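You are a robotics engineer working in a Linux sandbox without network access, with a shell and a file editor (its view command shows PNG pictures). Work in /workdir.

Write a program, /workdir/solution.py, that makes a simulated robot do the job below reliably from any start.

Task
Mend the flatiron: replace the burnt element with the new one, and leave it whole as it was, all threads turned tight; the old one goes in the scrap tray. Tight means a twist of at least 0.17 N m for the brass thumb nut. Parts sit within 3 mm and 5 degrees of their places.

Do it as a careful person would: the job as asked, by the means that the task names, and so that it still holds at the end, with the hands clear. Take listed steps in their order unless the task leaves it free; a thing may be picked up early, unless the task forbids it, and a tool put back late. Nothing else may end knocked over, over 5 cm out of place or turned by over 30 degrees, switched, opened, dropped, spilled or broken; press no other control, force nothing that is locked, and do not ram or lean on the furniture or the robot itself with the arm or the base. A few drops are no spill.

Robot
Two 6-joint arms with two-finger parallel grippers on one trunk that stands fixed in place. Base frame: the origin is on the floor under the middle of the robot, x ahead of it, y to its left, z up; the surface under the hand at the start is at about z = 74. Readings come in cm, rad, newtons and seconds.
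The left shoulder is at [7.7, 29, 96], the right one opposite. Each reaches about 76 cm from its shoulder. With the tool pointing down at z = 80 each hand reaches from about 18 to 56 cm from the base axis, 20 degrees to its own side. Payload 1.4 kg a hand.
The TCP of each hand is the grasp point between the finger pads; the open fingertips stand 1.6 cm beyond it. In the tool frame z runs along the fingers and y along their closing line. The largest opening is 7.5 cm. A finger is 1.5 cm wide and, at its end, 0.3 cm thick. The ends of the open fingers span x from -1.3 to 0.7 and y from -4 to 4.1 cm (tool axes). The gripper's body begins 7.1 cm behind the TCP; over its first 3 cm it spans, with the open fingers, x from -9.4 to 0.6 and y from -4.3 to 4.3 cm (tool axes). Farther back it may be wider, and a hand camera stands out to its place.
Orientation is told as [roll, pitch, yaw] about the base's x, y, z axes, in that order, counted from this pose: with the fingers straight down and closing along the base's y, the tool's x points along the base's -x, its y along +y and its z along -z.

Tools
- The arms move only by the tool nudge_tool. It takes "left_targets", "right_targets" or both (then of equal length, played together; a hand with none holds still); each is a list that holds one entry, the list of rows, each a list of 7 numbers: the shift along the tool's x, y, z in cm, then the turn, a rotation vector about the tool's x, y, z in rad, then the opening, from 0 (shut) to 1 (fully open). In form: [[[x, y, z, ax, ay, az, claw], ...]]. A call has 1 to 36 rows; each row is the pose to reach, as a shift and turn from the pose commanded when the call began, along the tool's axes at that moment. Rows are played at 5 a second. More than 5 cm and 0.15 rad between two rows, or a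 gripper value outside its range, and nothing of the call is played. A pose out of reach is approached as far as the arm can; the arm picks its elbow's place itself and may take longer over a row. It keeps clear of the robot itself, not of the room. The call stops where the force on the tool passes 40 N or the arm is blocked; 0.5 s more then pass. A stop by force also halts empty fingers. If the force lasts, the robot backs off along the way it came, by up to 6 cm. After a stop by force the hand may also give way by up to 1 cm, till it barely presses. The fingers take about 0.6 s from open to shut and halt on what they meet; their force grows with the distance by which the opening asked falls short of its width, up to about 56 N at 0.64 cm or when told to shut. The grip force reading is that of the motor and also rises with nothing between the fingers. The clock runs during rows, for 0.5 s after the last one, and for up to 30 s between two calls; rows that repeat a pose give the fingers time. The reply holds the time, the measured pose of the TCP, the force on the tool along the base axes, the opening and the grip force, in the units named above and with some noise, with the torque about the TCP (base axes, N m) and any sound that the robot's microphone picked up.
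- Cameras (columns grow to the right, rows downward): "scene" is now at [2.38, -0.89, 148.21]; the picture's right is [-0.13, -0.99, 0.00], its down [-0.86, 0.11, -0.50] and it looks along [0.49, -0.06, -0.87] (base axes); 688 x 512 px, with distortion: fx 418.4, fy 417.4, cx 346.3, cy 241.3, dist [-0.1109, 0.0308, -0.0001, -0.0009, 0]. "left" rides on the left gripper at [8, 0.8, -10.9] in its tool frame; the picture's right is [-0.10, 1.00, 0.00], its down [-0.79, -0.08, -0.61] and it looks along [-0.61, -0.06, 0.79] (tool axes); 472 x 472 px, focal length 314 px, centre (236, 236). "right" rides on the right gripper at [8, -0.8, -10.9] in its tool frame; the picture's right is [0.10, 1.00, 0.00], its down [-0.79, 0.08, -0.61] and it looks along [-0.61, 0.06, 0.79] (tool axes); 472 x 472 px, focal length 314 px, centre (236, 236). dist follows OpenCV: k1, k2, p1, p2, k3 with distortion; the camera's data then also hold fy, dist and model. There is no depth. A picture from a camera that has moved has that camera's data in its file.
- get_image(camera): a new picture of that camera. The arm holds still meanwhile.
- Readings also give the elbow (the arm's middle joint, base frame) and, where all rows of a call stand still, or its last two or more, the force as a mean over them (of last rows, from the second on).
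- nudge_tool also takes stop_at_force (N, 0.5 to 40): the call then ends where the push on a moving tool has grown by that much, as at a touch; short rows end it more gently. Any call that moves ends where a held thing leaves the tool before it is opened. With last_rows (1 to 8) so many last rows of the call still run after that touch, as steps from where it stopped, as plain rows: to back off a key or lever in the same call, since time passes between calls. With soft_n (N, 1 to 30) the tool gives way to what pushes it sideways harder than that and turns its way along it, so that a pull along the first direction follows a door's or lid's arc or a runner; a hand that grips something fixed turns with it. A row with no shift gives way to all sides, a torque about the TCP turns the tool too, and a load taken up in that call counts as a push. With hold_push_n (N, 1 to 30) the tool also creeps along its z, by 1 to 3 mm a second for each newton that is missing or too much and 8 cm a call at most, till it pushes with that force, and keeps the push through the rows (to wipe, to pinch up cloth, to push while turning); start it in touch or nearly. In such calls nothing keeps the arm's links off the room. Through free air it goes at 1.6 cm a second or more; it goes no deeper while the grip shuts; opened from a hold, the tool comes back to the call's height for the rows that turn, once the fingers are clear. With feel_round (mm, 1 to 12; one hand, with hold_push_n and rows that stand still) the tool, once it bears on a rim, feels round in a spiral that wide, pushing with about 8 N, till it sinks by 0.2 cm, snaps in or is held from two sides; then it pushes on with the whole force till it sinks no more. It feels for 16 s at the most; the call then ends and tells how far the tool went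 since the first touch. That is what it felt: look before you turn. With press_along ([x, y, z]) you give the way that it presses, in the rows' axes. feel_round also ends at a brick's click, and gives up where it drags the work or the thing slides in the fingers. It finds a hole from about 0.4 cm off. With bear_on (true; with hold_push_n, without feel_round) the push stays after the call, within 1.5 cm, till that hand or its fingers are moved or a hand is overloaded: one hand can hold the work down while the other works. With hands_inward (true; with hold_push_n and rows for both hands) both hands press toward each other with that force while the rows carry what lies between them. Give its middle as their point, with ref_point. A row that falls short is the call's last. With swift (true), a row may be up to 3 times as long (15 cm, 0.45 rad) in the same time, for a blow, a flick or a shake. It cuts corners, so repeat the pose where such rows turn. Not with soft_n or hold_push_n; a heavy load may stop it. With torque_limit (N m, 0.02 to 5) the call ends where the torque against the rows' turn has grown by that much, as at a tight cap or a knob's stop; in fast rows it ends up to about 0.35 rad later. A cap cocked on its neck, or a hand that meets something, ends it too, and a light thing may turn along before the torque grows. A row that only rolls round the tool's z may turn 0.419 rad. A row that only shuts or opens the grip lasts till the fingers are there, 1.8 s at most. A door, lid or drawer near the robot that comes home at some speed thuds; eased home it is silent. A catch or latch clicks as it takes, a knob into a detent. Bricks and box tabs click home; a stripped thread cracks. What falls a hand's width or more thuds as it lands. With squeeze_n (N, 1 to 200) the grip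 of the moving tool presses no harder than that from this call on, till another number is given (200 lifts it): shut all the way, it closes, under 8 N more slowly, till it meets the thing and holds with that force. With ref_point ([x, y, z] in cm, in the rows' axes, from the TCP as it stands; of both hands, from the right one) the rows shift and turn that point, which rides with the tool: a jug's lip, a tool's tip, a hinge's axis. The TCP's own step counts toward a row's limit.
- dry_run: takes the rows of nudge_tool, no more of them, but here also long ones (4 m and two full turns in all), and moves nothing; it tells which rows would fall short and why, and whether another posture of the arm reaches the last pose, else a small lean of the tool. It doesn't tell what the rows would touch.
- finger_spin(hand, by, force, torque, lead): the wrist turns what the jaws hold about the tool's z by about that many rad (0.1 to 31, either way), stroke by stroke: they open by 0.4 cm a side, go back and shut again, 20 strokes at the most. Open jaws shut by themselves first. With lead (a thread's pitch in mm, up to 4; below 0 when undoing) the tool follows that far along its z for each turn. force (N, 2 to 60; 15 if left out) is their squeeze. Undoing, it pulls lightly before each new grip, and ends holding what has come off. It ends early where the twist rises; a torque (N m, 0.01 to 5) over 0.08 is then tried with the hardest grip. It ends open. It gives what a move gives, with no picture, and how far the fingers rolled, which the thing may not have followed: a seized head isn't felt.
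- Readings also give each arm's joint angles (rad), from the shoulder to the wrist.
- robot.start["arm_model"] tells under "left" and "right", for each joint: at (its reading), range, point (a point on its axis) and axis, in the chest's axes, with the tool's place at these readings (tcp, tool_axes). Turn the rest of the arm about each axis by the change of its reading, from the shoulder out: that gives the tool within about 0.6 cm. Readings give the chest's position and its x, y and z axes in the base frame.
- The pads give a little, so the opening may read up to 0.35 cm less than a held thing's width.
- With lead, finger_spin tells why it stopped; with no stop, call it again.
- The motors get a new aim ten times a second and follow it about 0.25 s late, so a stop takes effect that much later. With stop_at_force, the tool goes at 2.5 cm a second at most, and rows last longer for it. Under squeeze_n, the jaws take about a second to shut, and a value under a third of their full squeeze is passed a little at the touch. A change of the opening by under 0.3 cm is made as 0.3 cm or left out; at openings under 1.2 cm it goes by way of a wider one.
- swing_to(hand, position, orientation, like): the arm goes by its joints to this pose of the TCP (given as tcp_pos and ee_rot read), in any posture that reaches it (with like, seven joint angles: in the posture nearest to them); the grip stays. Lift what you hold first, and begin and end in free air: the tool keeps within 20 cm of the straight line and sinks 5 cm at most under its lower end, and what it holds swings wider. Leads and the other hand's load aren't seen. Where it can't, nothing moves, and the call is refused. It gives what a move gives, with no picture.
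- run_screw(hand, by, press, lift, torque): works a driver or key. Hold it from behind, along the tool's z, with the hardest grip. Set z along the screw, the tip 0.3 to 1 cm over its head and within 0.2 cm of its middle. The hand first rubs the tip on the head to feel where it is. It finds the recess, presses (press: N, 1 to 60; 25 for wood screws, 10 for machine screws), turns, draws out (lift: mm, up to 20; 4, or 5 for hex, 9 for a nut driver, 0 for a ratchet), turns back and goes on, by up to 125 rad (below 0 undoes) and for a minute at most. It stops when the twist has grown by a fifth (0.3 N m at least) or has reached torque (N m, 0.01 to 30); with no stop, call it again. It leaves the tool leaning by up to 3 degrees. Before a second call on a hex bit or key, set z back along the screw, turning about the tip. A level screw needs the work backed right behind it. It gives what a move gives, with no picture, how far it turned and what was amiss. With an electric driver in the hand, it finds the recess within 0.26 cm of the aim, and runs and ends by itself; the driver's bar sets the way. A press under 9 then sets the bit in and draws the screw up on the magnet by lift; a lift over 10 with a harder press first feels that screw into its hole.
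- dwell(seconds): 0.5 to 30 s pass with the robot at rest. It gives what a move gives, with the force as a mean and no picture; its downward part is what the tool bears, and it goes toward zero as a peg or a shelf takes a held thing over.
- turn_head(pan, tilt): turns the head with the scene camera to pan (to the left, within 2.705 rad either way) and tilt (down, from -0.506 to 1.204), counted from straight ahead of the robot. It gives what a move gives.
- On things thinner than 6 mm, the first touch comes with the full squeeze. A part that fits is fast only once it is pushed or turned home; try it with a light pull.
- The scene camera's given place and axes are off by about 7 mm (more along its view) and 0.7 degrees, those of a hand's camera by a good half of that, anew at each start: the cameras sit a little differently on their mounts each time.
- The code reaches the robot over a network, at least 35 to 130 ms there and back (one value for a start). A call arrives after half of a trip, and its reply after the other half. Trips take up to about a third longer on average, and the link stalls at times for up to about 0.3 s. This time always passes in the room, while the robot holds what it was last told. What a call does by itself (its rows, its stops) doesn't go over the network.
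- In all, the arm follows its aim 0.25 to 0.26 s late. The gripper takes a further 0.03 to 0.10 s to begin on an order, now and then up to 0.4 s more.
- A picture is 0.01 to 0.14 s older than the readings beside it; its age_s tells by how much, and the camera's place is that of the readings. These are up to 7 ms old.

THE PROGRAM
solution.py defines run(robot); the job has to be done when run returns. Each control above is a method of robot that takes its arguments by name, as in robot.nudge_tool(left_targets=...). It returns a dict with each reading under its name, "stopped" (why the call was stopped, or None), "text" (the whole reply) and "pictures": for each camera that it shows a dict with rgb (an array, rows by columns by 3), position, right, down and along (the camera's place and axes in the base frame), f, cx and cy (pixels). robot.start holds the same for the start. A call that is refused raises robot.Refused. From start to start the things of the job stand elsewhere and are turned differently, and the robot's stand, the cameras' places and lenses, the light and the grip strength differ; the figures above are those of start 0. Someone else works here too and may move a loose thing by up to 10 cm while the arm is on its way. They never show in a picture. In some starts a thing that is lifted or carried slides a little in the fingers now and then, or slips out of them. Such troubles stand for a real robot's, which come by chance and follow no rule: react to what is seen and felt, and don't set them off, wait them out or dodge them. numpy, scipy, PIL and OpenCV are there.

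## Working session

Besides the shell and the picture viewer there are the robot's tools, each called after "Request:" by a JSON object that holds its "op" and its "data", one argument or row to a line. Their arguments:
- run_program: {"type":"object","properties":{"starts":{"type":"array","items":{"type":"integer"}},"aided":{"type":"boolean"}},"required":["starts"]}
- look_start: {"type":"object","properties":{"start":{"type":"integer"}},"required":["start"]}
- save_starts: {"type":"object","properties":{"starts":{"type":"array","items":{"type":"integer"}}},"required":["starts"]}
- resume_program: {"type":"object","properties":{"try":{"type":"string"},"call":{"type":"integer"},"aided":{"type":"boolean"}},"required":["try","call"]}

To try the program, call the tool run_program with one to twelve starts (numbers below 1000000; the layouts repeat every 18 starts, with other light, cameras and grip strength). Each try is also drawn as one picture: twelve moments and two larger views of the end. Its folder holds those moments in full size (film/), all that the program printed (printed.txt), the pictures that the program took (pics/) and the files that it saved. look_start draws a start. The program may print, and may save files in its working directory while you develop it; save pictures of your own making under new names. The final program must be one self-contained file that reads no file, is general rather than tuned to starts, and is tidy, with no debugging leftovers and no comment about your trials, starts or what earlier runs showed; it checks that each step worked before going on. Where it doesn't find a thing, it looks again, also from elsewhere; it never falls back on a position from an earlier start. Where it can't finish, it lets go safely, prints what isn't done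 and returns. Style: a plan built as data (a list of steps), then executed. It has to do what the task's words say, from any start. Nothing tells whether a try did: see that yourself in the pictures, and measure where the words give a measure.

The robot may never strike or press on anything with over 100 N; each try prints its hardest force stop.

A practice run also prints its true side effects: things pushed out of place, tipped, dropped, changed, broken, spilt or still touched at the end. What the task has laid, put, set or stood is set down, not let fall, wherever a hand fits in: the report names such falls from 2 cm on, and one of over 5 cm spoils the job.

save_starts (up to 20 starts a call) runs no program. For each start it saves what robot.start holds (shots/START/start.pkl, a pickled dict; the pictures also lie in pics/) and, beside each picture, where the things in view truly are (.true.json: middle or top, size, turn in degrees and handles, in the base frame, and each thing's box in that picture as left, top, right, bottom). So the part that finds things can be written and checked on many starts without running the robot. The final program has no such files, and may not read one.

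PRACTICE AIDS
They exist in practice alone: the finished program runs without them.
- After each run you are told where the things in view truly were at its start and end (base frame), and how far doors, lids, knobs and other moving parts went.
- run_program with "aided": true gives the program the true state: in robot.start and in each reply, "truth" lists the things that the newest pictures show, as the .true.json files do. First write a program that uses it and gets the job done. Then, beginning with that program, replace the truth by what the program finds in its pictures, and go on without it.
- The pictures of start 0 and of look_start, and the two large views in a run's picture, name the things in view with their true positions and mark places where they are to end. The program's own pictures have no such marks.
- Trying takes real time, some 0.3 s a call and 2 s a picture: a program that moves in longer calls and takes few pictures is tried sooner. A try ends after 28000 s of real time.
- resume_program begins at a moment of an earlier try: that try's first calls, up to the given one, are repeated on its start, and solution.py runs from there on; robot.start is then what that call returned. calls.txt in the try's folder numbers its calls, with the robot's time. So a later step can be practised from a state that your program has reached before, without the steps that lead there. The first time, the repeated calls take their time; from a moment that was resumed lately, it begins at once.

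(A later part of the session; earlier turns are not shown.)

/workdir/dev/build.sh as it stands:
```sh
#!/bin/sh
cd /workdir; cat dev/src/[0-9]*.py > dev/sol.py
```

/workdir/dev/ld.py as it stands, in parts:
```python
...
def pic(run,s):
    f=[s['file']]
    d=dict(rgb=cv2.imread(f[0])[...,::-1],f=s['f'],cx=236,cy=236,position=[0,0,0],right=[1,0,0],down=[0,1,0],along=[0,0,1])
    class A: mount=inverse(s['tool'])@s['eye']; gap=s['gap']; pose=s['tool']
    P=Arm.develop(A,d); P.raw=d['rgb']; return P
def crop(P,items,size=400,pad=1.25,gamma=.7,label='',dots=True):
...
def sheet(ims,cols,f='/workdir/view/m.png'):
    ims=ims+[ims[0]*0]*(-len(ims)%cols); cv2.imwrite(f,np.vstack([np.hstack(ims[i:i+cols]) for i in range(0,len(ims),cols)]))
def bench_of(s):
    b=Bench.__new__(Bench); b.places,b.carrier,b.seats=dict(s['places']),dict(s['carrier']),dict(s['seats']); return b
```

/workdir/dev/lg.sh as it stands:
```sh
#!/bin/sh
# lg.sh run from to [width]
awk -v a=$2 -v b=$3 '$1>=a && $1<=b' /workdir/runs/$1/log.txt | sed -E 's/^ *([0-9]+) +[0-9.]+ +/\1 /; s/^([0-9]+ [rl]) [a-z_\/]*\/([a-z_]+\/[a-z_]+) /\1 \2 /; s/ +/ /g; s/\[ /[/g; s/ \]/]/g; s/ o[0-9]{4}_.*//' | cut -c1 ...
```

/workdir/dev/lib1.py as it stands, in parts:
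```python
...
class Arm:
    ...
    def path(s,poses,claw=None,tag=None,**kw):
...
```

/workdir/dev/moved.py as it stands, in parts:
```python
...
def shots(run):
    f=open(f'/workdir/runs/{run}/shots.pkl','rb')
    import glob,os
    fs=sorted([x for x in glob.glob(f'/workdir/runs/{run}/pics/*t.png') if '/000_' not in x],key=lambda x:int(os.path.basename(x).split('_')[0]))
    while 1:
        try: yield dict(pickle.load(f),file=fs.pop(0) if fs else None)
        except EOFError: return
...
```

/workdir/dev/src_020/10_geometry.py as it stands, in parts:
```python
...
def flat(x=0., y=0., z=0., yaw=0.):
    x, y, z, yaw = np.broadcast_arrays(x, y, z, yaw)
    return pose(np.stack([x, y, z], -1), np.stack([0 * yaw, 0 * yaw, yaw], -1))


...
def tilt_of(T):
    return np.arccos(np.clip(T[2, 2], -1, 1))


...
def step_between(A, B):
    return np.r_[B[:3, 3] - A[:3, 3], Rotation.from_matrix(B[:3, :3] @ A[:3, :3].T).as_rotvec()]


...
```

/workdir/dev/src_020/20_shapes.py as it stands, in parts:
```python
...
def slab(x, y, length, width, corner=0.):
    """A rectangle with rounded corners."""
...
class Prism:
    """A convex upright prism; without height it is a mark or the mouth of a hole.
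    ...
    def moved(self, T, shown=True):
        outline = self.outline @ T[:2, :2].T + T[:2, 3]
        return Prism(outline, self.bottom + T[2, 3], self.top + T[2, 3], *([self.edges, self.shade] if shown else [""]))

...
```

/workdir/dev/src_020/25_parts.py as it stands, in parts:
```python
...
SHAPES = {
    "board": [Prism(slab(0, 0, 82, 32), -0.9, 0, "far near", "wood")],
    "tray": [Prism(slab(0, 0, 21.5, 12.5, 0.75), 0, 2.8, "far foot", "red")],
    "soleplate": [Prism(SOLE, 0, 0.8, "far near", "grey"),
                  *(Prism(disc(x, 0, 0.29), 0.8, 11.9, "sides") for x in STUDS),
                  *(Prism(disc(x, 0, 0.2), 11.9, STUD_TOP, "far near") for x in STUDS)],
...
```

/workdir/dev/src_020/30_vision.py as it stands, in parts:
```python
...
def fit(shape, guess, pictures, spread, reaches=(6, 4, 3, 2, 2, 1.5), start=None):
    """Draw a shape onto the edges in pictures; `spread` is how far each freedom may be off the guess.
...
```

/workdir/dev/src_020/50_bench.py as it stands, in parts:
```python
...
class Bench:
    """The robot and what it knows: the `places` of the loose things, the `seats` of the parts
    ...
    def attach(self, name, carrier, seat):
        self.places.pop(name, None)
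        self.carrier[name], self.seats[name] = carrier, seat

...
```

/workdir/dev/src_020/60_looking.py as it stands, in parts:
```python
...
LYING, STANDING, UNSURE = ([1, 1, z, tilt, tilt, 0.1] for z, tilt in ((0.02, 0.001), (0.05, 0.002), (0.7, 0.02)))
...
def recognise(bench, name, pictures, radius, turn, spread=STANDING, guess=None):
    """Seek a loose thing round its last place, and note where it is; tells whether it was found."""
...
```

```bash
cd /workdir; sh dev/build.sh; cat dev/moved.py | head -30; cat > dev/t20.py <<'E'
from ld import *
import os
ims=[]
for run in sorted(os.listdir('/workdir/runs')):
    if run[:3] not in('019','020'): continue
    try: S=shots(run)
    except Exception as e: print(run,e); continue
    out=[]
    for step in ('take off the plate','put on the plate'):
        ss=[s for s in S if s['step']==step and s['held']=='plate']
        if not ss: continue
        for s in ([ss[0]] if 'take' in step else ss[1:2]):
            P=pic(run,s); b=bench_of(s)
            g=s['tool']@s['grasp']
            T,sh,_=fit(SHAPES['plate'],g,[P],[.3,.3,.1,.03,.03,.03],(12,8,6,4,3,2,2))
            E=T@flat(z=-.3)
            b.places['plate']=T; b.attach('burnt element','plate',flat(z=-.3))
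            shape=b.shape('plate','burnt element')
            T1,q1,v1=fit(shape,T,[P],[.3,.3,.3,.02,.02,.02])
            blk=[p.moved(np.eye(4),False) for p in SHAPES['plate']]+[p.moved(flat(z=-.3)) for p in SHAPES['burnt element'][1:4]]
            T2,q2,v2=fit(blk,T,[P],[.2,.2,.1,.01,.01,.02])
            out.append(f"{step[:4]} pl {sh:.2f} all {q1:.2f} {v1:.2f} {step_between(T,T1)[:3]} blk {q2:.2f} {v2:.2f} {step_between(T,T2)[:3]}")
            if run in('020_start49','020_start41','020_start48'): ims.append(crop(P,[(blk,T2),(SHAPES['plate'],T)],400,label=run+step))
    print(run,' | '.join(out))
sheet(ims,4)
E
cd dev; python t20.py
```

```text
# when did the leaflet / board / tray move
import sys,pickle,numpy as np
def shots(run):
    f=open(f'/workdir/runs/{run}/shots.pkl','rb')
    import glob,os
    fs=sorted([x for x in glob.glob(f'/workdir/runs/{run}/pics/*t.png') if '/000_' not in x],key=lambda x:int(os.path.basename(x).split('_')[0]))
    while 1:
        try: yield dict(pickle.load(f),file=fs.pop(0) if fs else None)
        except EOFError: return
if __name__=='__main__':
  for run in sys.argv[1:]:
    last={}
    for s in shots(run):
        for t in s['truth'] or []:
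            if t['name'] in('iron leaflet','iron repair board','scrap tray'):
                c=np.array(t['centre']); l=last.get(t['name'])
                if l and np.abs(c-l[0]).max()>.15: print(run,t['name'],l[1],'->',s['n'],s['step'],l[0],c)
                last[t['name']]=(c,s['n'])
019_start0 take pl 1.00 all 0.86 0.99 [ 0.02 -0.01  0.27] blk 0.84 1.00 [0.03 0.08 0.  ]
019_start1 take pl 0.97 all 0.84 1.00 [0.03 0.04 0.19] blk 0.80 1.00 [ 0.03  0.09 -0.  ]
019_start14 take pl 0.95 all 0.79 1.00 [0.03 0.03 0.16] blk 0.77 1.00 [0.05 0.05 0.01]
019_start17 take pl 0.99 all 0.85 0.99 [0.05 0.02 0.2 ] blk 0.84 1.00 [ 0.06  0.08 -0.01]
019_start2 take pl 0.96 all 0.79 0.97 [0.02 0.03 0.2 ] blk 0.78 1.00 [0.01 0.06 0.02]
019_start3 take pl 0.99 all 0.83 0.99 [0.07 0.01 0.18] blk 0.81 1.00 [ 0.08  0.03 -0.01]
019_start4 take pl 0.99 all 0.87 1.00 [-0.02 -0.01  0.07] blk 0.78 1.00 [-0.01  0.01  0.04]
019_start7 take pl 1.00 all 0.81 0.98 [ 0.03 -0.02  0.28] blk 0.85 1.00 [ 0.08  0.11 -0.02]
019_start8 take pl 0.99 all 0.83 0.99 [0.06 0.02 0.24] blk 0.76 1.00 [0.07 0.08 0.01]
019_start9 take pl 0.94 all 0.79 0.99 [ 0.05 -0.03  0.29] blk 0.75 1.00 [0.05 0.05 0.02]
020_start41 take pl 0.97 all 0.82 0.99 [0.06 0.03 0.18] blk 0.75 1.00 [ 0.06  0.08 -0.01]
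020_start42 take pl 0.91 all 0.82 0.99 [ 0.08 -0.04  0.29] blk 0.81 1.00 [0.08 0.04 0.02]
020_start44 take pl 0.98 all 0.85 0.97 [0.05 0.05 0.14] blk 0.84 1.00 [0.04 0.07 0.01]
020_start46 take pl 1.00 all 0.92 0.99 [0.03 0.04 0.15] blk 0.91 1.00 [0.03 0.06 0.01]
020_start47 take pl 1.00 all 0.85 0.98 [ 0.04 -0.01  0.31] blk 0.84 1.00 [ 0.07  0.09 -0.02]
020_start48 take pl 0.82 all 0.78 0.99 [0.07 0.   0.26] blk 0.76 1.00 [0.05 0.08 0.01]
020_start49 take pl 0.99 all 0.78 0.98 [ 0.03 -0.07  0.4 ] blk 0.75 1.00 [ 0.09  0.08 -0.01]
020_start50 take pl 0.99 all 0.81 1.00 [0.02 0.03 0.15] blk 0.81 1.00 [0.   0.05 0.01]
020_start51 take pl 0.96 all 0.90 0.99 [0.06 0.02 0.23] blk 0.85 1.00 [0.08 0.08 0.  ]
020_start52 take pl 0.91 all 0.81 0.98 [ 0.08 -0.05  0.34] blk 0.73 1.00 [0.05 0.07 0.01]
```

```bash
cd /workdir/dev; sed -i 's/try: S=shots(run)/try: S=list(shots(run))/' t20.py; python t20.py | sed 's/take.*| //'
```

```text
019_start0 put  pl 1.00 all 0.28 0.97 [ 0.11 -0.06  0.08] blk 0.20 1.00 [ 0.07 -0.02  0.01]
019_start1 put  pl 0.92 all 0.24 0.99 [-0.04  0.23  0.16] blk 0.08 1.00 [0.   0.18 0.03]
019_start14 take pl 0.95 all 0.79 1.00 [0.03 0.03 0.16] blk 0.77 1.00 [0.05 0.05 0.01]
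019_start17 put  pl 1.00 all 0.27 0.99 [ 0.11  0.16 -0.23] blk 0.12 1.00 [0.02 0.19 0.03]
019_start2 put  pl 0.97 all 0.44 0.98 [ 0.07 -0.04  0.08] blk 0.36 1.00 [-0.03 -0.06 -0.  ]
019_start3 put  pl 0.98 all 0.28 0.99 [0.11 0.02 0.24] blk 0.21 1.00 [0.18 0.08 0.04]
019_start4 put  pl 0.99 all 0.18 1.00 [0.09 0.02 0.06] blk 0.14 1.00 [ 0.13 -0.    0.01]
019_start7 put  pl 0.99 all 0.20 0.97 [ 0.07 -0.03  0.25] blk 0.07 1.00 [-0.08  0.01 -0.02]
019_start8 take pl 0.99 all 0.83 0.99 [0.06 0.02 0.24] blk 0.76 1.00 [0.07 0.08 0.01]
019_start9 put  pl 1.00 all 0.28 1.00 [ 0.01  0.1  -0.3 ] blk 0.24 1.00 [-0.12 -0.05 -0.03]
020_start41 put  pl 0.98 all 0.34 1.00 [ 0.04  0.11 -0.11] blk 0.35 1.00 [-0.01  0.04 -0.01]
020_start42 put  pl 0.95 all 0.13 1.00 [ 0.09 -0.07  0.09] blk 0.02 1.00 [0.05 0.06 0.01]
020_start44 put  pl 1.00 all 0.16 0.97 [ 0.06 -0.11 -0.17] blk 0.13 1.00 [-0.07 -0.15 -0.02]
020_start46 put  pl 1.00 all 0.28 0.99 [ 0.1  -0.07 -0.15] blk 0.32 1.00 [-0.05 -0.18 -0.02]
020_start47 put  pl 1.00 all 0.17 0.98 [ 0.01 -0.01  0.07] blk 0.07 1.00 [-0.07  0.11  0.  ]
020_start48 put  pl 0.98 all 0.15 0.97 [ 0.13 -0.01 -0.05] blk 0.12 1.00 [0.02 0.09 0.01]
020_start49 take pl 0.99 all 0.78 0.98 [ 0.03 -0.07  0.4 ] blk 0.75 1.00 [ 0.09  0.08 -0.01]
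020_start50 put  pl 0.97 all 0.19 1.00 [-0.06  0.04 -0.04] blk 0.15 1.00 [-0.1   0.02 -0.01]
020_start51 put  pl 0.98 all 0.32 0.99 [ 0.1   0.04 -0.1 ] blk 0.22 1.00 [ 0.05 -0.01 -0.01]
020_start52 put  pl 0.99 all 0.45 0.97 [ 0.06 -0.01 -0.03] blk 0.42 1.00 [ 0.04 -0.01  0.  ]
```

View /workdir/view/m.png

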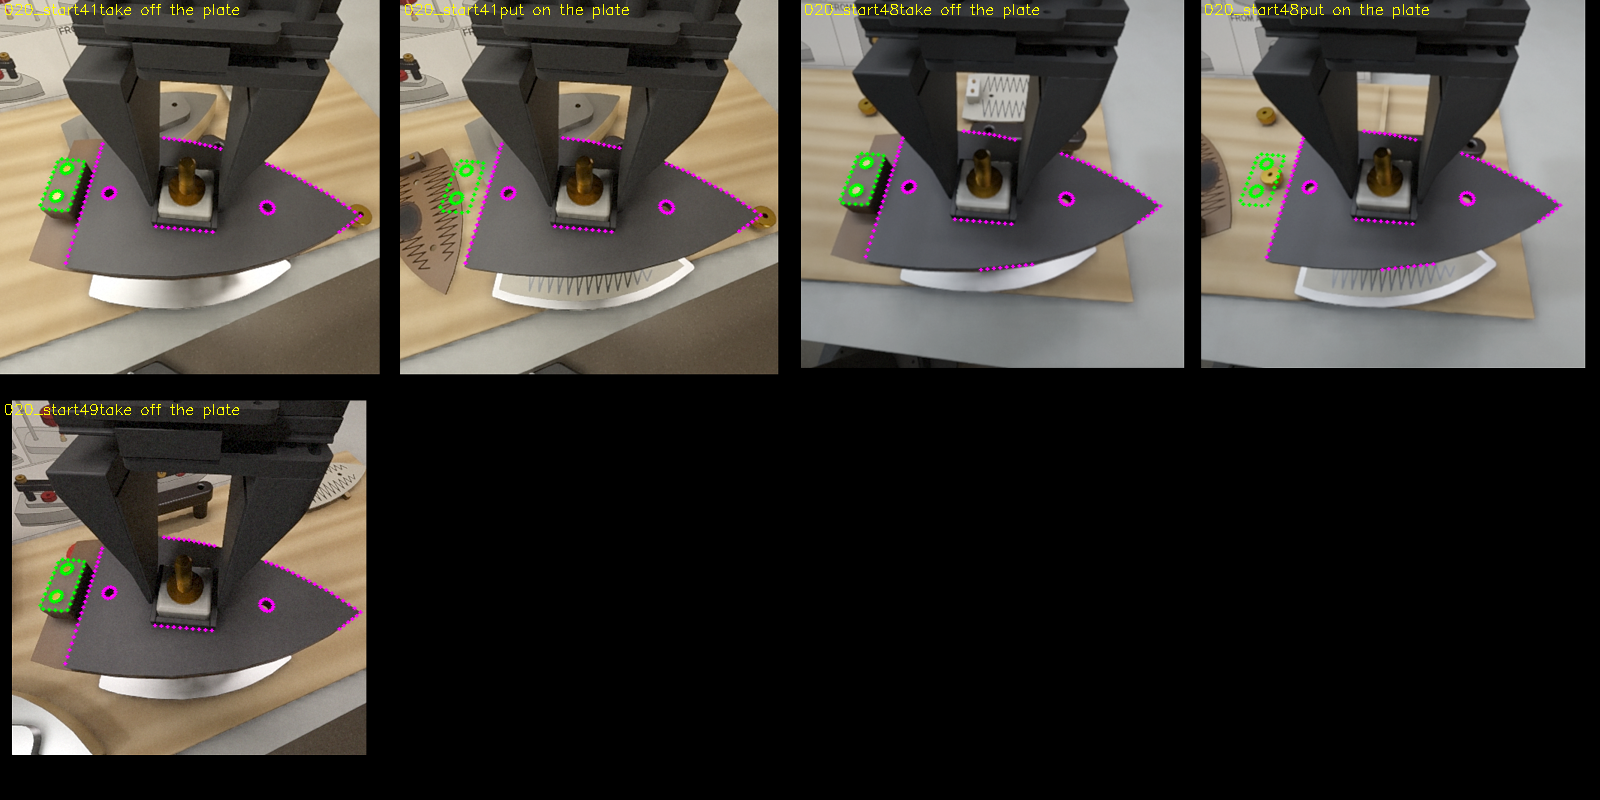

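```bash
cd /workdir; grep -n "STEP 21" runs/020_start50/log.txt runs/020_start46/log.txt; n=$(grep "STEP 21" runs/020_start50/log.txt | awk '{print $1}'); sh dev/lg.sh 020_start50 $n 2000 170 | grep -v -E "^[0-9]+ [rl] " | head -40; ls runs/020_start50 | grep -v -E "^o0|state"
```

```text
runs/020_start50/log.txt:1378: 918 1147.7 STEP 21 scrap the burnt element 3222
runs/020_start46/log.txt:1217: 842 1065.8 STEP 21 scrap the burnt element 2818
918 STEP 21 scrap the burnt element 3222
925 SEE tray True [71.09 2.76 74.99 y-138.2 t[-0.4 2.1]] d [-1.24 -0.1 0.09][-2.1 -0.4 -0.2] score [0.96 0.84 0.73] share [0.8 0.73 0.88 0.86 0.94] view [1. 1. 1. 1. 1.] 
925 T scrap tray [70.3, 2.2, 76.3] -138.0 0 [74.9, 77.7]
925 TROUBLE no hand can move the burnt element
925 RECOVER
925 T soleplate [26.8, -17.4, 80.9] -84.0 0 [74.9, 86.9]
925 T new element [26.8, -17.3, 76.6] -84.0 0 [75.7, 77.6]
925 T chrome cover [26.9, -17.5, 78.0] -84.0 0 [75.7, 80.3]
925 T red heat knob [26.7, -16.5, 80.9] -85.0 0 [80.3, 81.6]
925 T black iron handle [26.7, -16.2, 82.9] -84.0 0 [80.3, 85.5]
925 T brass thumb nut [26.2, -11.8, 86.3] -71.0 0 [85.5, 87.1]
925 T brass thumb nut [27.2, -21.2, 86.3] -137.0 0 [85.5, 87.1]
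925 T burnt element [38.2, -16.7, 75.8] -102.0 0 [74.9, 76.8]
925 T scrap None -138.0 None None
925 T scrap tray [70.3, 2.2, 76.3] -138.0 0 [74.9, 77.7]
925 T iron repair board [42.7, -10.4, 74.8] -138.0 0 [74.0, 75.7]
934 SEE tray True [71.87 2.32 74.67 y-137.5 t[0.4 -0.1]] d [0.78 -0.45 -0.31][2.2 0.8 0.7] score [0.88 0.74 0.68] share [0.99 0.94 0.64 0.86 0.98] view [1. 1. 0.98 0.73 1
934 T scrap tray [70.3, 2.2, 76.3] -138.0 0 [74.9, 77.7]
934 TROUBLE no hand can move the burnt element
934 RECOVER
934 T soleplate [26.8, -17.4, 80.9] -84.0 0 [74.9, 86.9]
934 T new element [26.8, -17.3, 76.6] -84.0 0 [75.7, 77.6]
934 T chrome cover [26.9, -17.5, 78.0] -84.0 0 [75.7, 80.3]
934 T red heat knob [26.7, -16.5, 80.9] -85.0 0 [80.3, 81.6]
934 T black iron handle [26.7, -16.2, 82.9] -84.0 0 [80.3, 85.5]
934 T brass thumb nut [26.2, -11.8, 86.3] -71.0 0 [85.5, 87.1]
934 T brass thumb nut [27.2, -21.2, 86.3] -137.0 0 [85.5, 87.1]
934 T burnt element [38.2, -16.7, 75.8] -102.0 0 [74.9, 76.8]
934 T scrap None -138.0 None None
934 T scrap tray [70.3, 2.2, 76.3] -138.0 0 [74.9, 77.7]
934 T iron repair board [42.7, -10.4, 74.8] -138.0 0 [74.0, 75.7]
943 SEE tray True [71.63 2.28 74.82 y-137.6 t[1. -0.5]] d [-0.24 -0.04 0.15][0.4 0.6 -0.1] score [0.95 0.79 0.79] share [0.98 0.82 0.86 0.98 0.93] view [1. 1. 1. 1. 1.] 0
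943 T scrap tray [70.3, 2.2, 76.3] -138.0 0 [74.9, 77.7]
943 TROUBLE no hand can move the burnt element
943 RECOVER
943 T soleplate [26.8, -17.4, 80.9] -84.0 0 [74.9, 86.9]
943 T new element [26.8, -17.3, 76.6] -84.0 0 [75.7, 77.6]
943 T chrome cover [26.9, -17.5, 78.0] -84.0 0 [75.7, 80.3]
943 T red heat knob [26.7, -16.5, 80.9] -85.0 0 [80.3, 81.6]
943 T black iron handle [26.7, -16.2, 82.9] -84.0 0 [80.3, 85.5]
calls.txt
film
film.png
log.txt
pics
printed.txt
shots.pkl
solution.py
start.pkl
```

View /workdir/runs/020_start50/film.png

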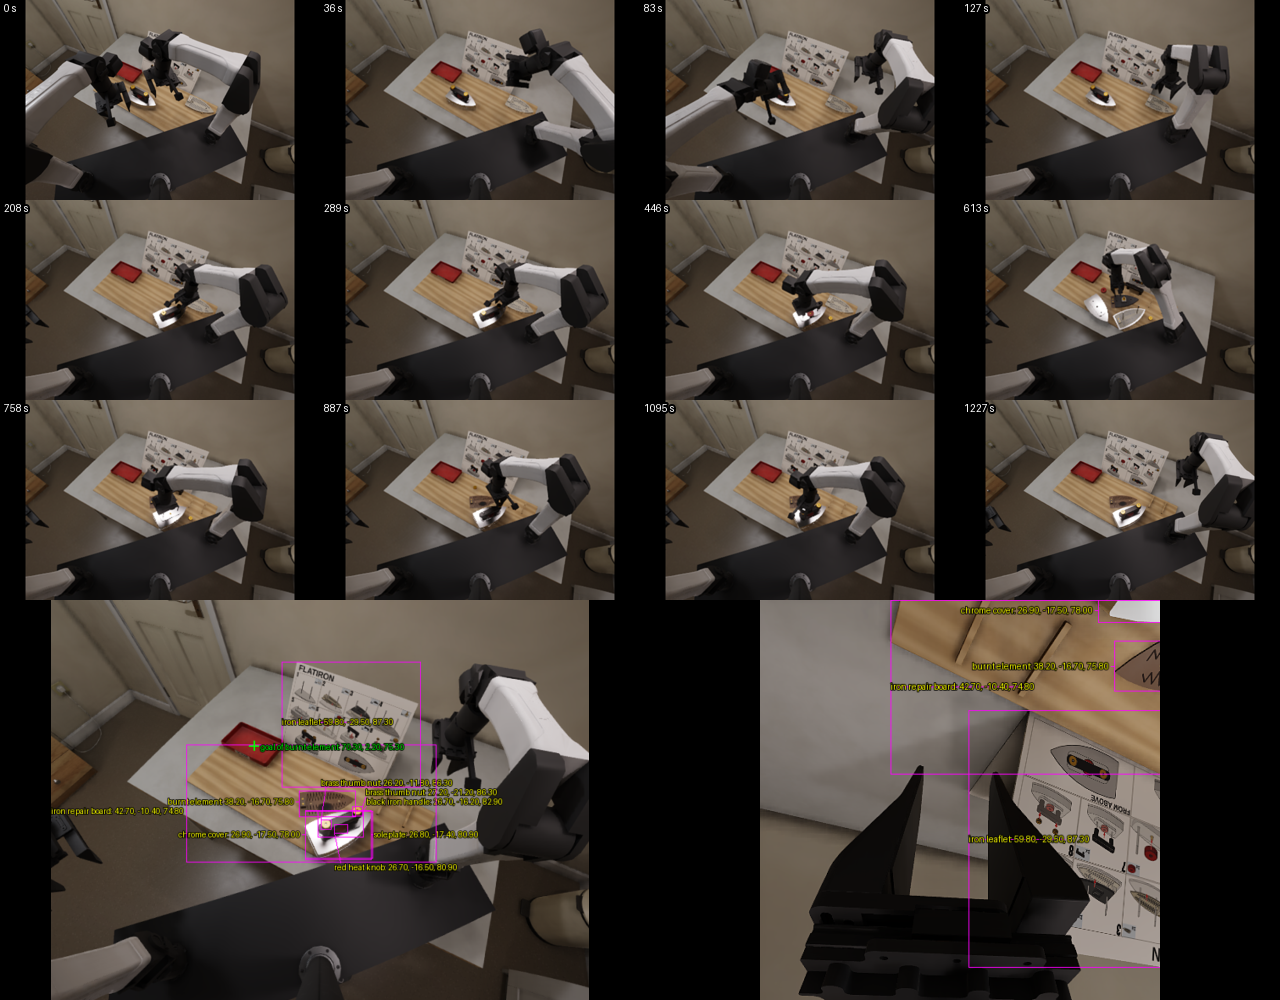

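```bash
cd /workdir; sh dev/lg.sh 020_start46 842 930 170 | grep -v -E " T (sole|new|chrome|red|black|brass|iron|scrap None)" | awk '{if ($2!="r" && $2!="l") print; else if ($3 ~ /lower|jiggle/) print}' | head -50; python - <<'E'
import sys; sys.path.insert(0,'dev')
from ld import *
for s in shots('020_start50'):
    for t in s['truth'] or []:
        if t['name'] in ('scrap','scrap tray'): last={**globals().get('last',{}),t['name']:t}
print(last)
E
```

```text
842 STEP 21 scrap the burnt element 2818
849 SEE tray True [40.46 10.54 74.60 y-88.1 t[-3.6 -2.3]] d [0.59 -0.04 -0.31][2.2 -3.7 1.5] score [0.83 0.71 0.67] share [0.87 0.71 0.76 0.87 0.72] view [1. 1. 1. 1. 0.9
849 T scrap tray [42.4, 10.6, 76.3] -90.0 0 [74.9, 77.7]
853 SEE burnt element True [28.57 -48.62 75.21 y-90.8 t[-0.1 -0.2]] d [0.18 0.22 0.05][0. -0. 1.4] score [0.61 0.51 0.49] share [0.98 0.61 0.67 0.98 0.98] view [0.74 0.74
853 T burnt element [30.2, -48.0, 75.8] -91.0 0 [74.9, 76.8]
863 GRASP burnt element d [0.01 0.05 0.06][-0.2 0.4 -0.2] nom [-0.03 0.05 -0.12][-0.4 0.3 -0.2] share [0.81] [28.55 -48.54 78.29 y-90.5 t[-0.4 -0.5]]
863 T burnt element [30.2, -48.0, 78.9] -91.0 0 [78.0, 79.9]
866 GRASP burnt element d [-0.13 -0.01 0.04][0.1 0.2 0.1] nom [-0.15 0.04 -0.08][-0.4 0.6 -0.1] share [0.87] [40.97 10.99 77.80 y91.3 t[-4.1 -2.3]]
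866 T burnt element [42.5, 10.8, 78.7] 91.0 5 [76.9, 80.5]
867 r lower/steer 3 [40.53 2.10 77.93 y-88.2 t[4.1 2.7]] lag [0.46 -0.01 0.65][0.1 -0.5 -0.6] F [2.0, 2.1, 1.5] tw -0.01 g 3.32 40.6
868 r lower/steer 2 [40.53 2.13 77.86 y-88.0 t[4. 2.7]] lag [0.41 -0.16 1.58][-0. -0.6 -0.4] F [0.8, 1.0, 3.5] tw 0.02 g 3.32 40.5
869 r lower/jiggle 18 [40.72 2.31 77.88 y-88.2 t[4.4 2.9]] lag [0.2 0.18 0.83][0.3 -0.4 -0.3] F [0.2, 0.3, 2.7] tw -0.01 g 3.32 40.3
870 r lower/steer 2 [40.74 2.33 77.86 y-88.3 t[4.4 2.9]] lag [0.38 0.24 1.52][0.4 -0.8 -0.4] F [0.9, 0.7, 2.7] tw -0.03 g 3.32 40.7
871 r lower/jiggle 18 [40.90 2.46 77.97 y-88.7 t[4.9 3.3]] lag [0.16 0.14 0.91][0.4 -0.4 -0.4] F [1.3, 2.8, 2.8] tw -0.04 g 3.32 40.7
872 r lower/steer 2 [40.88 2.45 77.86 y-88.3 t[4.7 3.1]] lag [0.48 0.33 1.53][0.7 -1.1 -0.6] F [-0.6, -0.1, 3.8] tw -0.03 g 3.32 40.9
873 r lower/jiggle 18 [41.13 2.71 77.93 y-88.4 t[5.2 3.6]] lag [0.25 0.25 0.87][0.5 -0.5 -0.2] F [-2.5, -1.9, 1.7] tw 0.0 g 3.32 40.5
874 r lower/steer 2 [41.12 2.68 77.94 y-88.4 t[5.3 3.7]] lag [0.81 0.67 1.63][1.4 -1.7 -0.5] F [0.3, 2.0, 3.3] tw -0.03 g 3.32 41.4
875 r lower/jiggle 18 [41.38 2.92 77.99 y-88.6 t[5.6 3.9]] lag [0.26 0.25 0.85][0.2 -0.3 -0.2] F [0.5, 1.2, 2.9] tw 0.0 g 3.32 40.3
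876 r lower/steer 3 [41.30 2.89 77.92 y-88.2 t[5.8 4.3]] lag [1.01 0.87 1.56][1.7 -2.2 -0.4] F [-0.5, 0.3, 4.2] tw -0.02 g 3.32 40.8
877 r lower/jiggle 18 [41.65 3.24 78.04 y-88.4 t[6.3 4.7]] lag [0.35 0.35 0.91][0.4 -0.5 -0.2] F [0.9, 1.5, 3.5] tw -0.03 g 3.32 40.6
878 r lower/steer 3 [41.52 3.18 78.00 y-88.1 t[6.4 5.1]] lag [1.32 1.27 1.68][2.7 -2.8 -0.3] F [2.0, 1.8, 5.0] tw 0.0 g 3.32 40.5
879 r lower/jiggle 18 [41.89 3.43 78.10 y-88.6 t[7. 5.2]] lag [0.37 0.25 0.9][0.1 -0.6 -0.5] F [0.6, 1.0, 2.8] tw -0.02 g 3.32 41.1
880 r lower/steer 4 [41.35 3.01 77.97 y-87.8 t[5.9 4.8]] lag [1.17 1. 1.6][2.1 -2.6 -0.3] F [1.6, 1.6, 4.4] tw 0.0 g 3.32 41.2
881 r lower/jiggle 18 [41.57 3.25 78.04 y-88.5 t[6.4 5.]] lag [0.21 0.24 0.87][0.4 -0.4 -0.8] F [-0.2, -0.5, 3.9] tw -0.04 g 3.32 41.1
882 r lower/steer 3 [41.52 3.20 77.97 y-87.6 t[6.2 5.2]] lag [1.18 1.17 1.6][2.7 -2.6 -0.3] F [-0.8, 0.4, 5.0] tw -0.05 g 3.32 40.7
883 r lower/jiggle 18 [41.71 3.32 78.03 y-88.0 t[6.8 5.3]] lag [0.2 0.12 0.86][0.2 -0.5 -0.5] F [-0.9, -1.1, 2.1] tw -0.01 g 3.32 40.8
883 TROUBLE the burnt element doesn't come to rest in its place
883 LOWER burnt element [1.12 -1.35 1.55 y-0.1 t[-2.4 2.9]]
883 T burnt element [43.3, 11.7, 77.5] 91.0 8 [75.3, 79.7]
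883 RECOVER
883 T burnt element [43.3, 11.7, 77.5] 91.0 8 [75.3, 79.7]
883 T scrap tray [42.4, 10.7, 76.3] -90.0 0 [74.9, 77.7]
886 GRASP burnt element d [0.09 0.06 0.08][0.1 1. -0.5] nom [-0.06 0.1 0.][-0.3 1.5 -0.6] share [0.75] [28.66 -48.40 77.39 y-89.8 t[0.3 -1.2]]
886 T burnt element [30.2, -47.8, 78.1] -91.0 0 [77.1, 79.1]
887 r lower/steer 3 [28.89 -40.35 78.17 y88.5 t[0.4 -1.2]] lag [0.17 0.08 0.24][0.2 -0.4 0.5] F [0.6, 0.8, -0.1] tw 0.03 g 3.32 40.6
888 r lower/steer 2 [28.68 -40.31 77.48 y88.1 t[0.1 -1.4]] lag [0.16 0.07 0.25][0.2 -0.7 0.1] F [0.4, -0.1, 0.1] tw 0.0 g 3.32 41.0
889 r lower/steer 2 [28.72 -40.36 77.23 y88.1 t[-0.2 -1.3]] lag [0.2 0.02 0.71][0.2 -0.8 -0.4] F [-1.4, 0.2, 7.4] tw 0.03 g 3.32 40.5
890 r lower/steer 2 [28.71 -40.35 77.15 y88.5 t[-0.4 -1.2]] lag [0.23 -0.03 1.32][0.4 -0.6 -0.5] F [-1.9, -0.9, 11.7] tw -0.04 g 3.32 40.2
890 LOWER burnt element [0.04 0.01 -0.15 y-0.1 t[0.2 0.2]]
890 T burnt element [30.0, -48.0, 76.0] -92.0 1 [74.9, 77.0]
903 SEE tray True [40.25 10.72 74.77 y-90.6 t[-8. 0.9]] d [-0.21 0.18 0.17][-2.9 -4.4 -2.6] score [0.92 0.81 0.76] share [0.77 0.65 0.51 0.66 0.65] view [0.98 0.97 1. 0.9
903 T scrap tray [42.4, 10.7, 76.3] -90.0 0 [74.9, 77.7]
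907 SEE burnt element True [28.40 -48.56 75.23 y-91.8 t[-0. -0.4]] d [-0.23 0.04 0.06][-0.1 -0. -0.9] score [0.59 0.46 0.46] share [0.99 0.58 0.68 1. 0.99] view [0.73 0.7
907 T burnt element [30.0, -48.0, 75.8] -92.0 0 [74.9, 76.8]
915 GRASP burnt element d [-0.04 0.18 0.07][-0.4 0.3 -1.2] nom [-0.11 0.19 -0.05][-0.1 0. -1.3] share [0.87] [28.27 -48.55 78.14 y-90.6 t[-0.4 -0.7]]
915 T burnt element [29.9, -48.0, 78.8] -91.0 0 [77.8, 79.8]
918 GRASP burnt element d [-0.11 -0.02 0.09][0.2 0.7 0.1] nom [-0.22 0.18 0.05][0.1 0.7 -1.1] share [0.86] [40.50 11.10 77.71 y88.7 t[-8.6 1.3]]
918 T burnt element [42.0, 11.0, 78.6] 89.0 8 [76.9, 80.3]
919 r lower/steer 3 [39.68 2.47 78.38 y-91.6 t[8.1 -0.3]] lag [0.2 0. 0.43][0.2 -0.4 -0.4] F [0.9, 1.1, 0.4] tw -0.01 g 3.34 40.2
920 r lower/steer 2 [39.67 2.43 78.29 y-91.6 t[8.1 -0.3]] lag [0.09 -0.07 1.12][0. -0.5 -0.3] F [0.5, -0.5, 2.4] tw 0.02 g 3.34 40.0
{'scrap': {'name': 'scrap', 'top': [70.3, 2.2, 75.3], 'size': [20.9, 11.9], 'yaw': -138.0}, 'scrap tray': {'name': 'scrap tray', 'centre': [70.3, 2.2, 76.3], 'size': [21.5, 12.5, 2.8], 'yaw': -138.0, 'tilt': 0, 'foot_top_z': [74.9, 77.7]}}
```

```bash
cd /workdir; grep -h "SEE tray" runs/020*/log.txt runs/019*/log.txt | awk '$1>200' | sed -E 's/ +/ /g; s/score.*share/share/; s/view.*//' | cut -c1-150; python - <<'E'
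import cv2,glob,numpy as np
fs=['runs/020_start46/o0849_see_tray.jpg','runs/020_start46/o0903_see_tray.jpg']
cv2.imwrite('view/m.png',np.vstack([cv2.imread(f) for f in fs]))
E
```

```text
 855 1142.7 SEE tray True [58.81 12.89 75.29 y-92.0 t[-1.6 -0.6]] d [-0.86 0.46 0.4 ][ 0.5 -1.6 0.5] share [0.74 0.55 0.52 0.97 0.69] 
 839 1092.2 SEE tray True [50.84 11.96 74.88 y-87.8 t[-2. 0.2]] d [ 0.2 -0.11 -0.02][-0.1 -2. -0.3] share [0.87 0.71 0.71 0.86 0.69] 
 876 1127.7 SEE tray True [49.49 26.97 75.37 y-93.8 t[-2.4 -1.6]] d [-0. 0.68 0.46][ 1.6 -2.3 0.7] share [0.83 0.78 0.44 0.83 0.66] 
 849 1075.5 SEE tray True [40.46 10.54 74.60 y-88.1 t[-3.6 -2.3]] d [ 0.59 -0.04 -0.31][ 2.2 -3.7 1.5] share [0.87 0.71 0.76 0.87 0.72] 
 903 1168.0 SEE tray True [40.25 10.72 74.77 y-90.6 t[-8. 0.9]] d [-0.21 0.18 0.17][-2.9 -4.4 -2.6] share [0.77 0.65 0.51 0.66 0.65] 
 954 1257.7 SEE tray True [40.31 11.03 74.66 y-89.5 t[-5.4 1.1]] d [ 0.06 0.31 -0.11][-0.4 2.7 1.1] share [0.77 0.73 0.44 0.66 0.64] 
 813 1047.0 SEE tray True [41.61 11.69 74.94 y-84.0 t[-3.7 -1.3]] d [ 0.24 -0.22 0.03][ 1.3 -3.7 0.2] share [0.85 0.7 0.72 0.88 0.71] 
1097 1370.6 SEE tray True [48.44 21.94 74.34 y-88.7 t[0.5 0.1]] d [ 0.49 0.4 -0.56][-0.1 0.5 -0.4] share [0.9 0.6 0.52 0.9 0.84] 
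 925 1157.8 SEE tray True [71.09 2.76 74.99 y-138.2 t[-0.4 2.1]] d [-1.24 -0.1 0.09][-2.1 -0.4 -0.2] share [0.8 0.73 0.88 0.86 0.94] 
 934 1170.7 SEE tray True [71.87 2.32 74.67 y-137.5 t[ 0.4 -0.1]] d [ 0.78 -0.45 -0.31][2.2 0.8 0.7] share [0.99 0.94 0.64 0.86 0.98] 
 943 1183.2 SEE tray True [71.63 2.28 74.82 y-137.6 t[ 1. -0.5]] d [-0.24 -0.04 0.15][ 0.4 0.6 -0.1] share [0.98 0.82 0.86 0.98 0.93] 
 952 1195.0 SEE tray True [71.67 2.39 74.82 y-137.8 t[ 1.4 -0.6]] d [ 0.03 0.11 -0. ][ 0.1 0.4 -0.3] share [0.99 0.73 0.81 0.99 0.93] 
 961 1208.2 SEE tray True [71.59 2.46 74.92 y-137.0 t[ 1.4 -0.4]] d [-0.08 0.06 0.1 ][-0.2 -0.1 0.8] share [0.98 1. 0.76 1. 0.86] 
 970 1222.4 SEE tray True [71.25 2.52 75.00 y-137.7 t[0.4 0.7]] d [-0.34 0.07 0.08][-1.1 -0.9 -0.6] share [0.91 0.74 0.6 0.98 0.77] 
 859 1150.7 SEE tray True [52.57 20.72 74.79 y-94.2 t[-3.5 0.1]] d [-0.19 0.21 -0.11][-0.1 -3.5 -0. ] share [0.67 0.63 0.44 0.94 0.65] 
 896 1145.1 SEE tray True [48.34 11.35 74.47 y-88.4 t[ 0.2 -0.6]] d [ 0.34 -0.05 -0.42][0.6 0.2 0.1] share [0.92 0.69 0.93 0.92 0.9 ] 
1081 1341.4 SEE tray True [42.50 20.78 74.72 y-90.1 t[0.3 0.2]] d [ 0.76 0.16 -0.18][-0.2 0.3 -0.3] share [1. 0.63 0.59 0.84] 
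 875 1204.2 SEE tray True [45.36 14.02 75.48 y-86.0 t[-0.6 -2.4]] d [-0.11 0.45 0.57][ 2.4 -0.6 0.3] share [0.91 0.88 0.38 0.56] 
 933 1176.7 SEE tray True [60.88 11.77 74.87 y-91.2 t[-3.2 0.1]] d [-0.58 -0.04 -0.03][-0.1 -3.2 -0.3] share [0.8 0.6 0.69 0.76] 
 998 1221.7 SEE tray True [43.18 20.92 74.27 y-89.2 t[0.1 0.2]] d [ 0.42 0.09 -0.62][-0.2 0.1 -0.1] share [0.99 0.75 0.58 0.94] 
1193 1417.8 SEE tray True [50.68 22.67 75.04 y-85.6 t[-2.7 -2.1]] d [0.09 0.2 0.13][ 2. -2.7 0.5] share [0.82 0.71 0.68 0.72] 
 854 1130.0 SEE tray True [45.57 22.84 74.68 y-87.7 t[-0.3 0.1]] d [ 0.19 0.45 -0.23][-0.1 -0.3 -0.4] share [0.86 0.57 0.57 0.82] 
 915 1164.8 SEE tray True [57.51 11.02 74.92 y-89.8 t[-3.6 -0.8]] d [-0.61 -0.08 0.03][ 0.8 -3.7 0.2] share [0.87 0.8 0.82 0.68] 
1384 1582.6 SEE tray True [42.25 13.52 75.75 y-87.3 t[-0.1 -1.4]] d [-0.12 0.83 0.85][ 1.4 -0.1 -1.1] share [0.8 0.79 0.6 0.72] 
```

View /workdir/view/m.png

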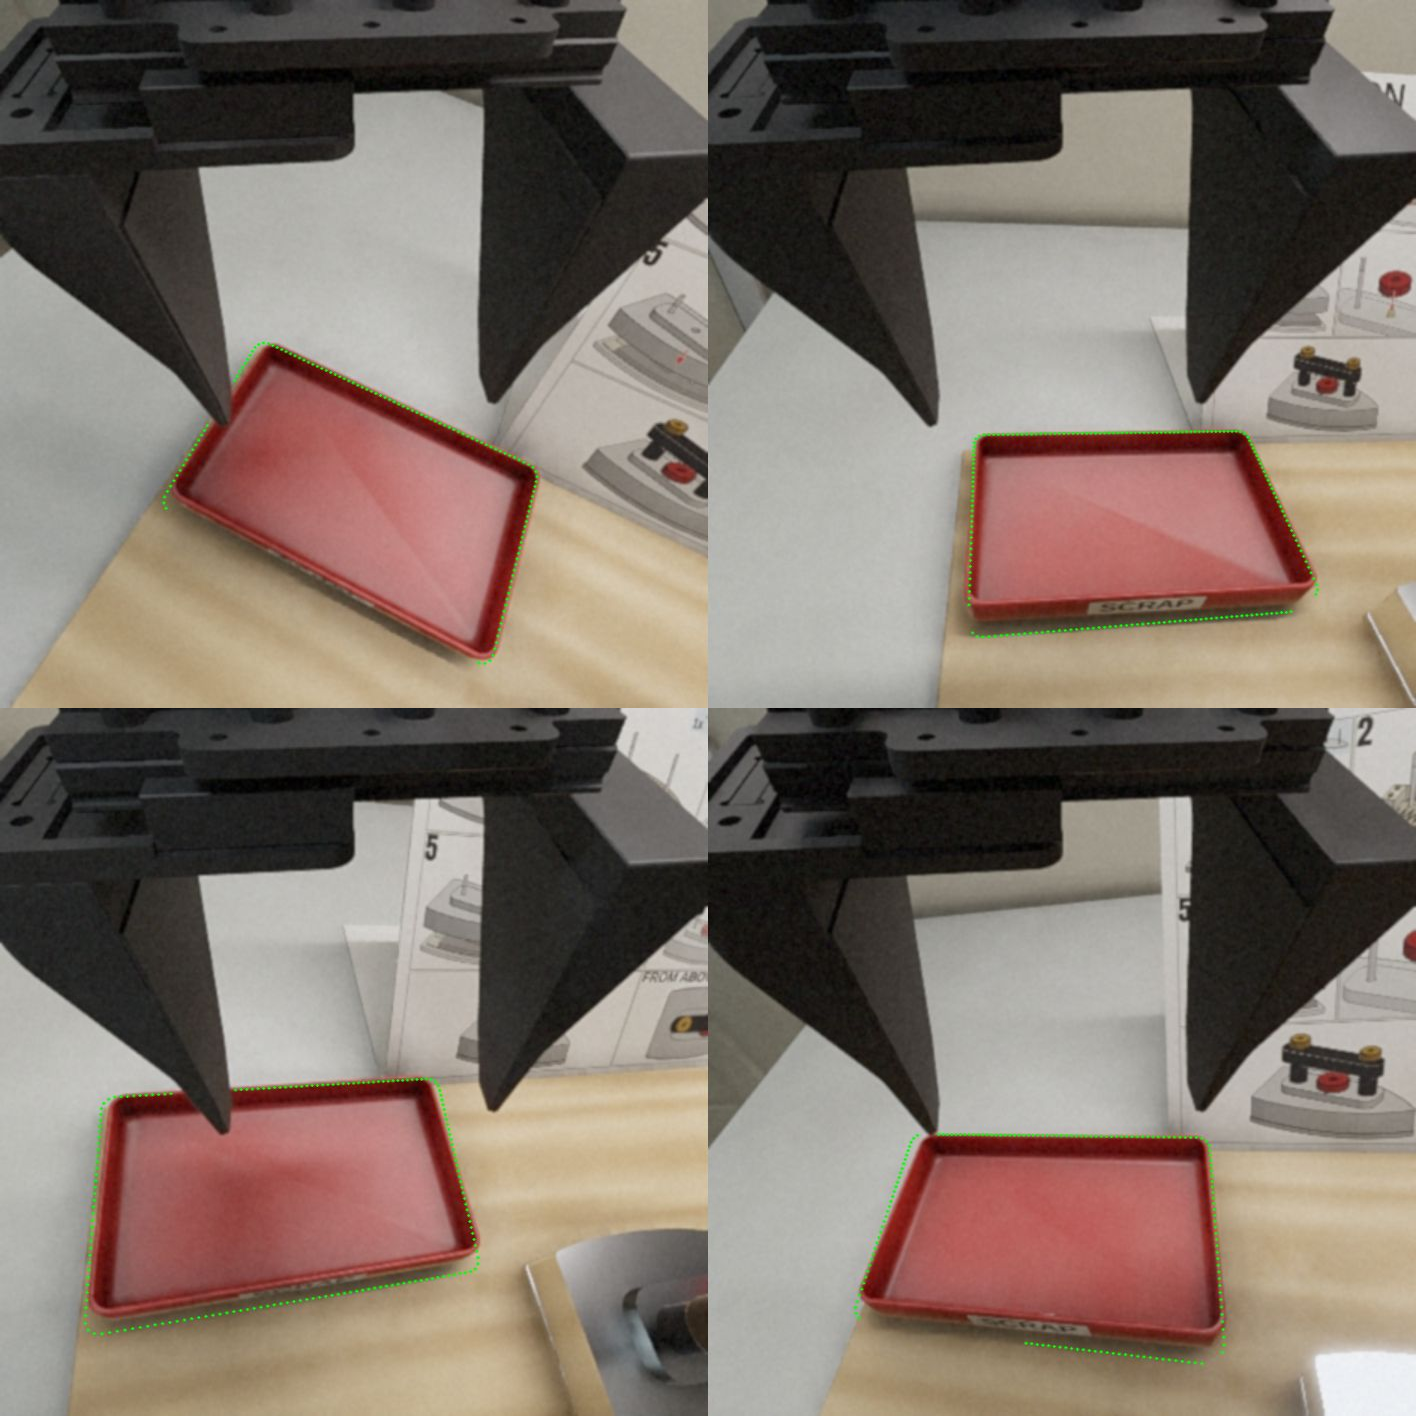

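```bash
cd /workdir/dev; cat > t21.py <<'E'
from ld import *
import os
cases=[]
for run in sorted(os.listdir('/workdir/runs')):
    if run[:3] not in('019','020'): continue
    S=[s for s in shots(run) if s['step'].startswith('scrap')]
    if len(S)<2: continue
    cases.append((run,[pic(run,s) for s in S[:2]],S[0]['places']['tray'],S[0]['arm']))
M={'old':SHAPES['tray'],
 'rim':[Prism(slab(0,0,21.5,12.5,.75),0,2.8,'far near','red')],
 'far+in':[Prism(slab(0,0,21.5,12.5,.75),0,2.75,'far','red'),Prism(slab(0,0,20.9,11.9,.5),0,2.8,'near')],
 'taper':[Prism(slab(0,0,21.5,12.5,.75),2.5,2.8,'far foot','red')],
 'taper2':[Prism(slab(0,0,21.5,12.5,.75),2.5,2.75,'far foot','red'),Prism(slab(0,0,20.9,11.9,.5),2.5,2.8,'near')],
}
for k,m in M.items():
    out=[]
    for run,P,G,arm in cases:
        sol.SHAPES['tray']=m
        b=Bench.__new__(Bench); b.places={'tray':G}; b.carrier={}; b.seats={}
        recs=[]; f0=sol.fit
        def ff(*a,**kw): o=f0(*a,**kw); recs.append(o); return o
        sol.fit=ff; ok=recognise(b,'tray',P,4,.2,UNSURE); sol.fit=f0
        T,sh,_=recs[-1]; out.append([sh,np.degrees(tilt_of(T)),T[2,3]-74.9,*step_between(G,T)[:2]])
    out=np.array(out); print(k,'mean',out.mean(0),'sd',out.std(0),'min share',out[:,0].min(),'max tilt',out[:,1].max())
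ims=[crop(P[i],[(M['old'],G)],500,dots=False,label=run) for run,P,G,arm in cases[:3] for i in (0,1)]
sheet(ims,3)
E
python t21.py
```

```text
old mean [ 0.76  2.24 -0.03 -0.01  0.15] sd [0.11 1.28 0.3  0.54 0.25] min share 0.5557857155799866 max tilt 4.290649074140184
rim mean [ 0.93  0.94 -0.25  0.35  0.03] sd [0.07 0.5  0.19 0.47 0.22] min share 0.7278474569320679 max tilt 1.9981704066152808
far+in mean [ 0.92  1.43 -0.2   0.22  0.08] sd [0.06 0.63 0.19 0.48 0.21] min share 0.7613636255264282 max tilt 2.7509910662427455
taper mean [ 0.95  0.87 -0.25  0.35  0.04] sd [0.05 0.69 0.19 0.42 0.25] min share 0.7873303294181824 max tilt 2.6108792332373834
taper2 mean [ 0.92  1.43 -0.2   0.22  0.08] sd [0.06 0.63 0.19 0.48 0.21] min share 0.7613636255264282 max tilt 2.7509910662427455
```

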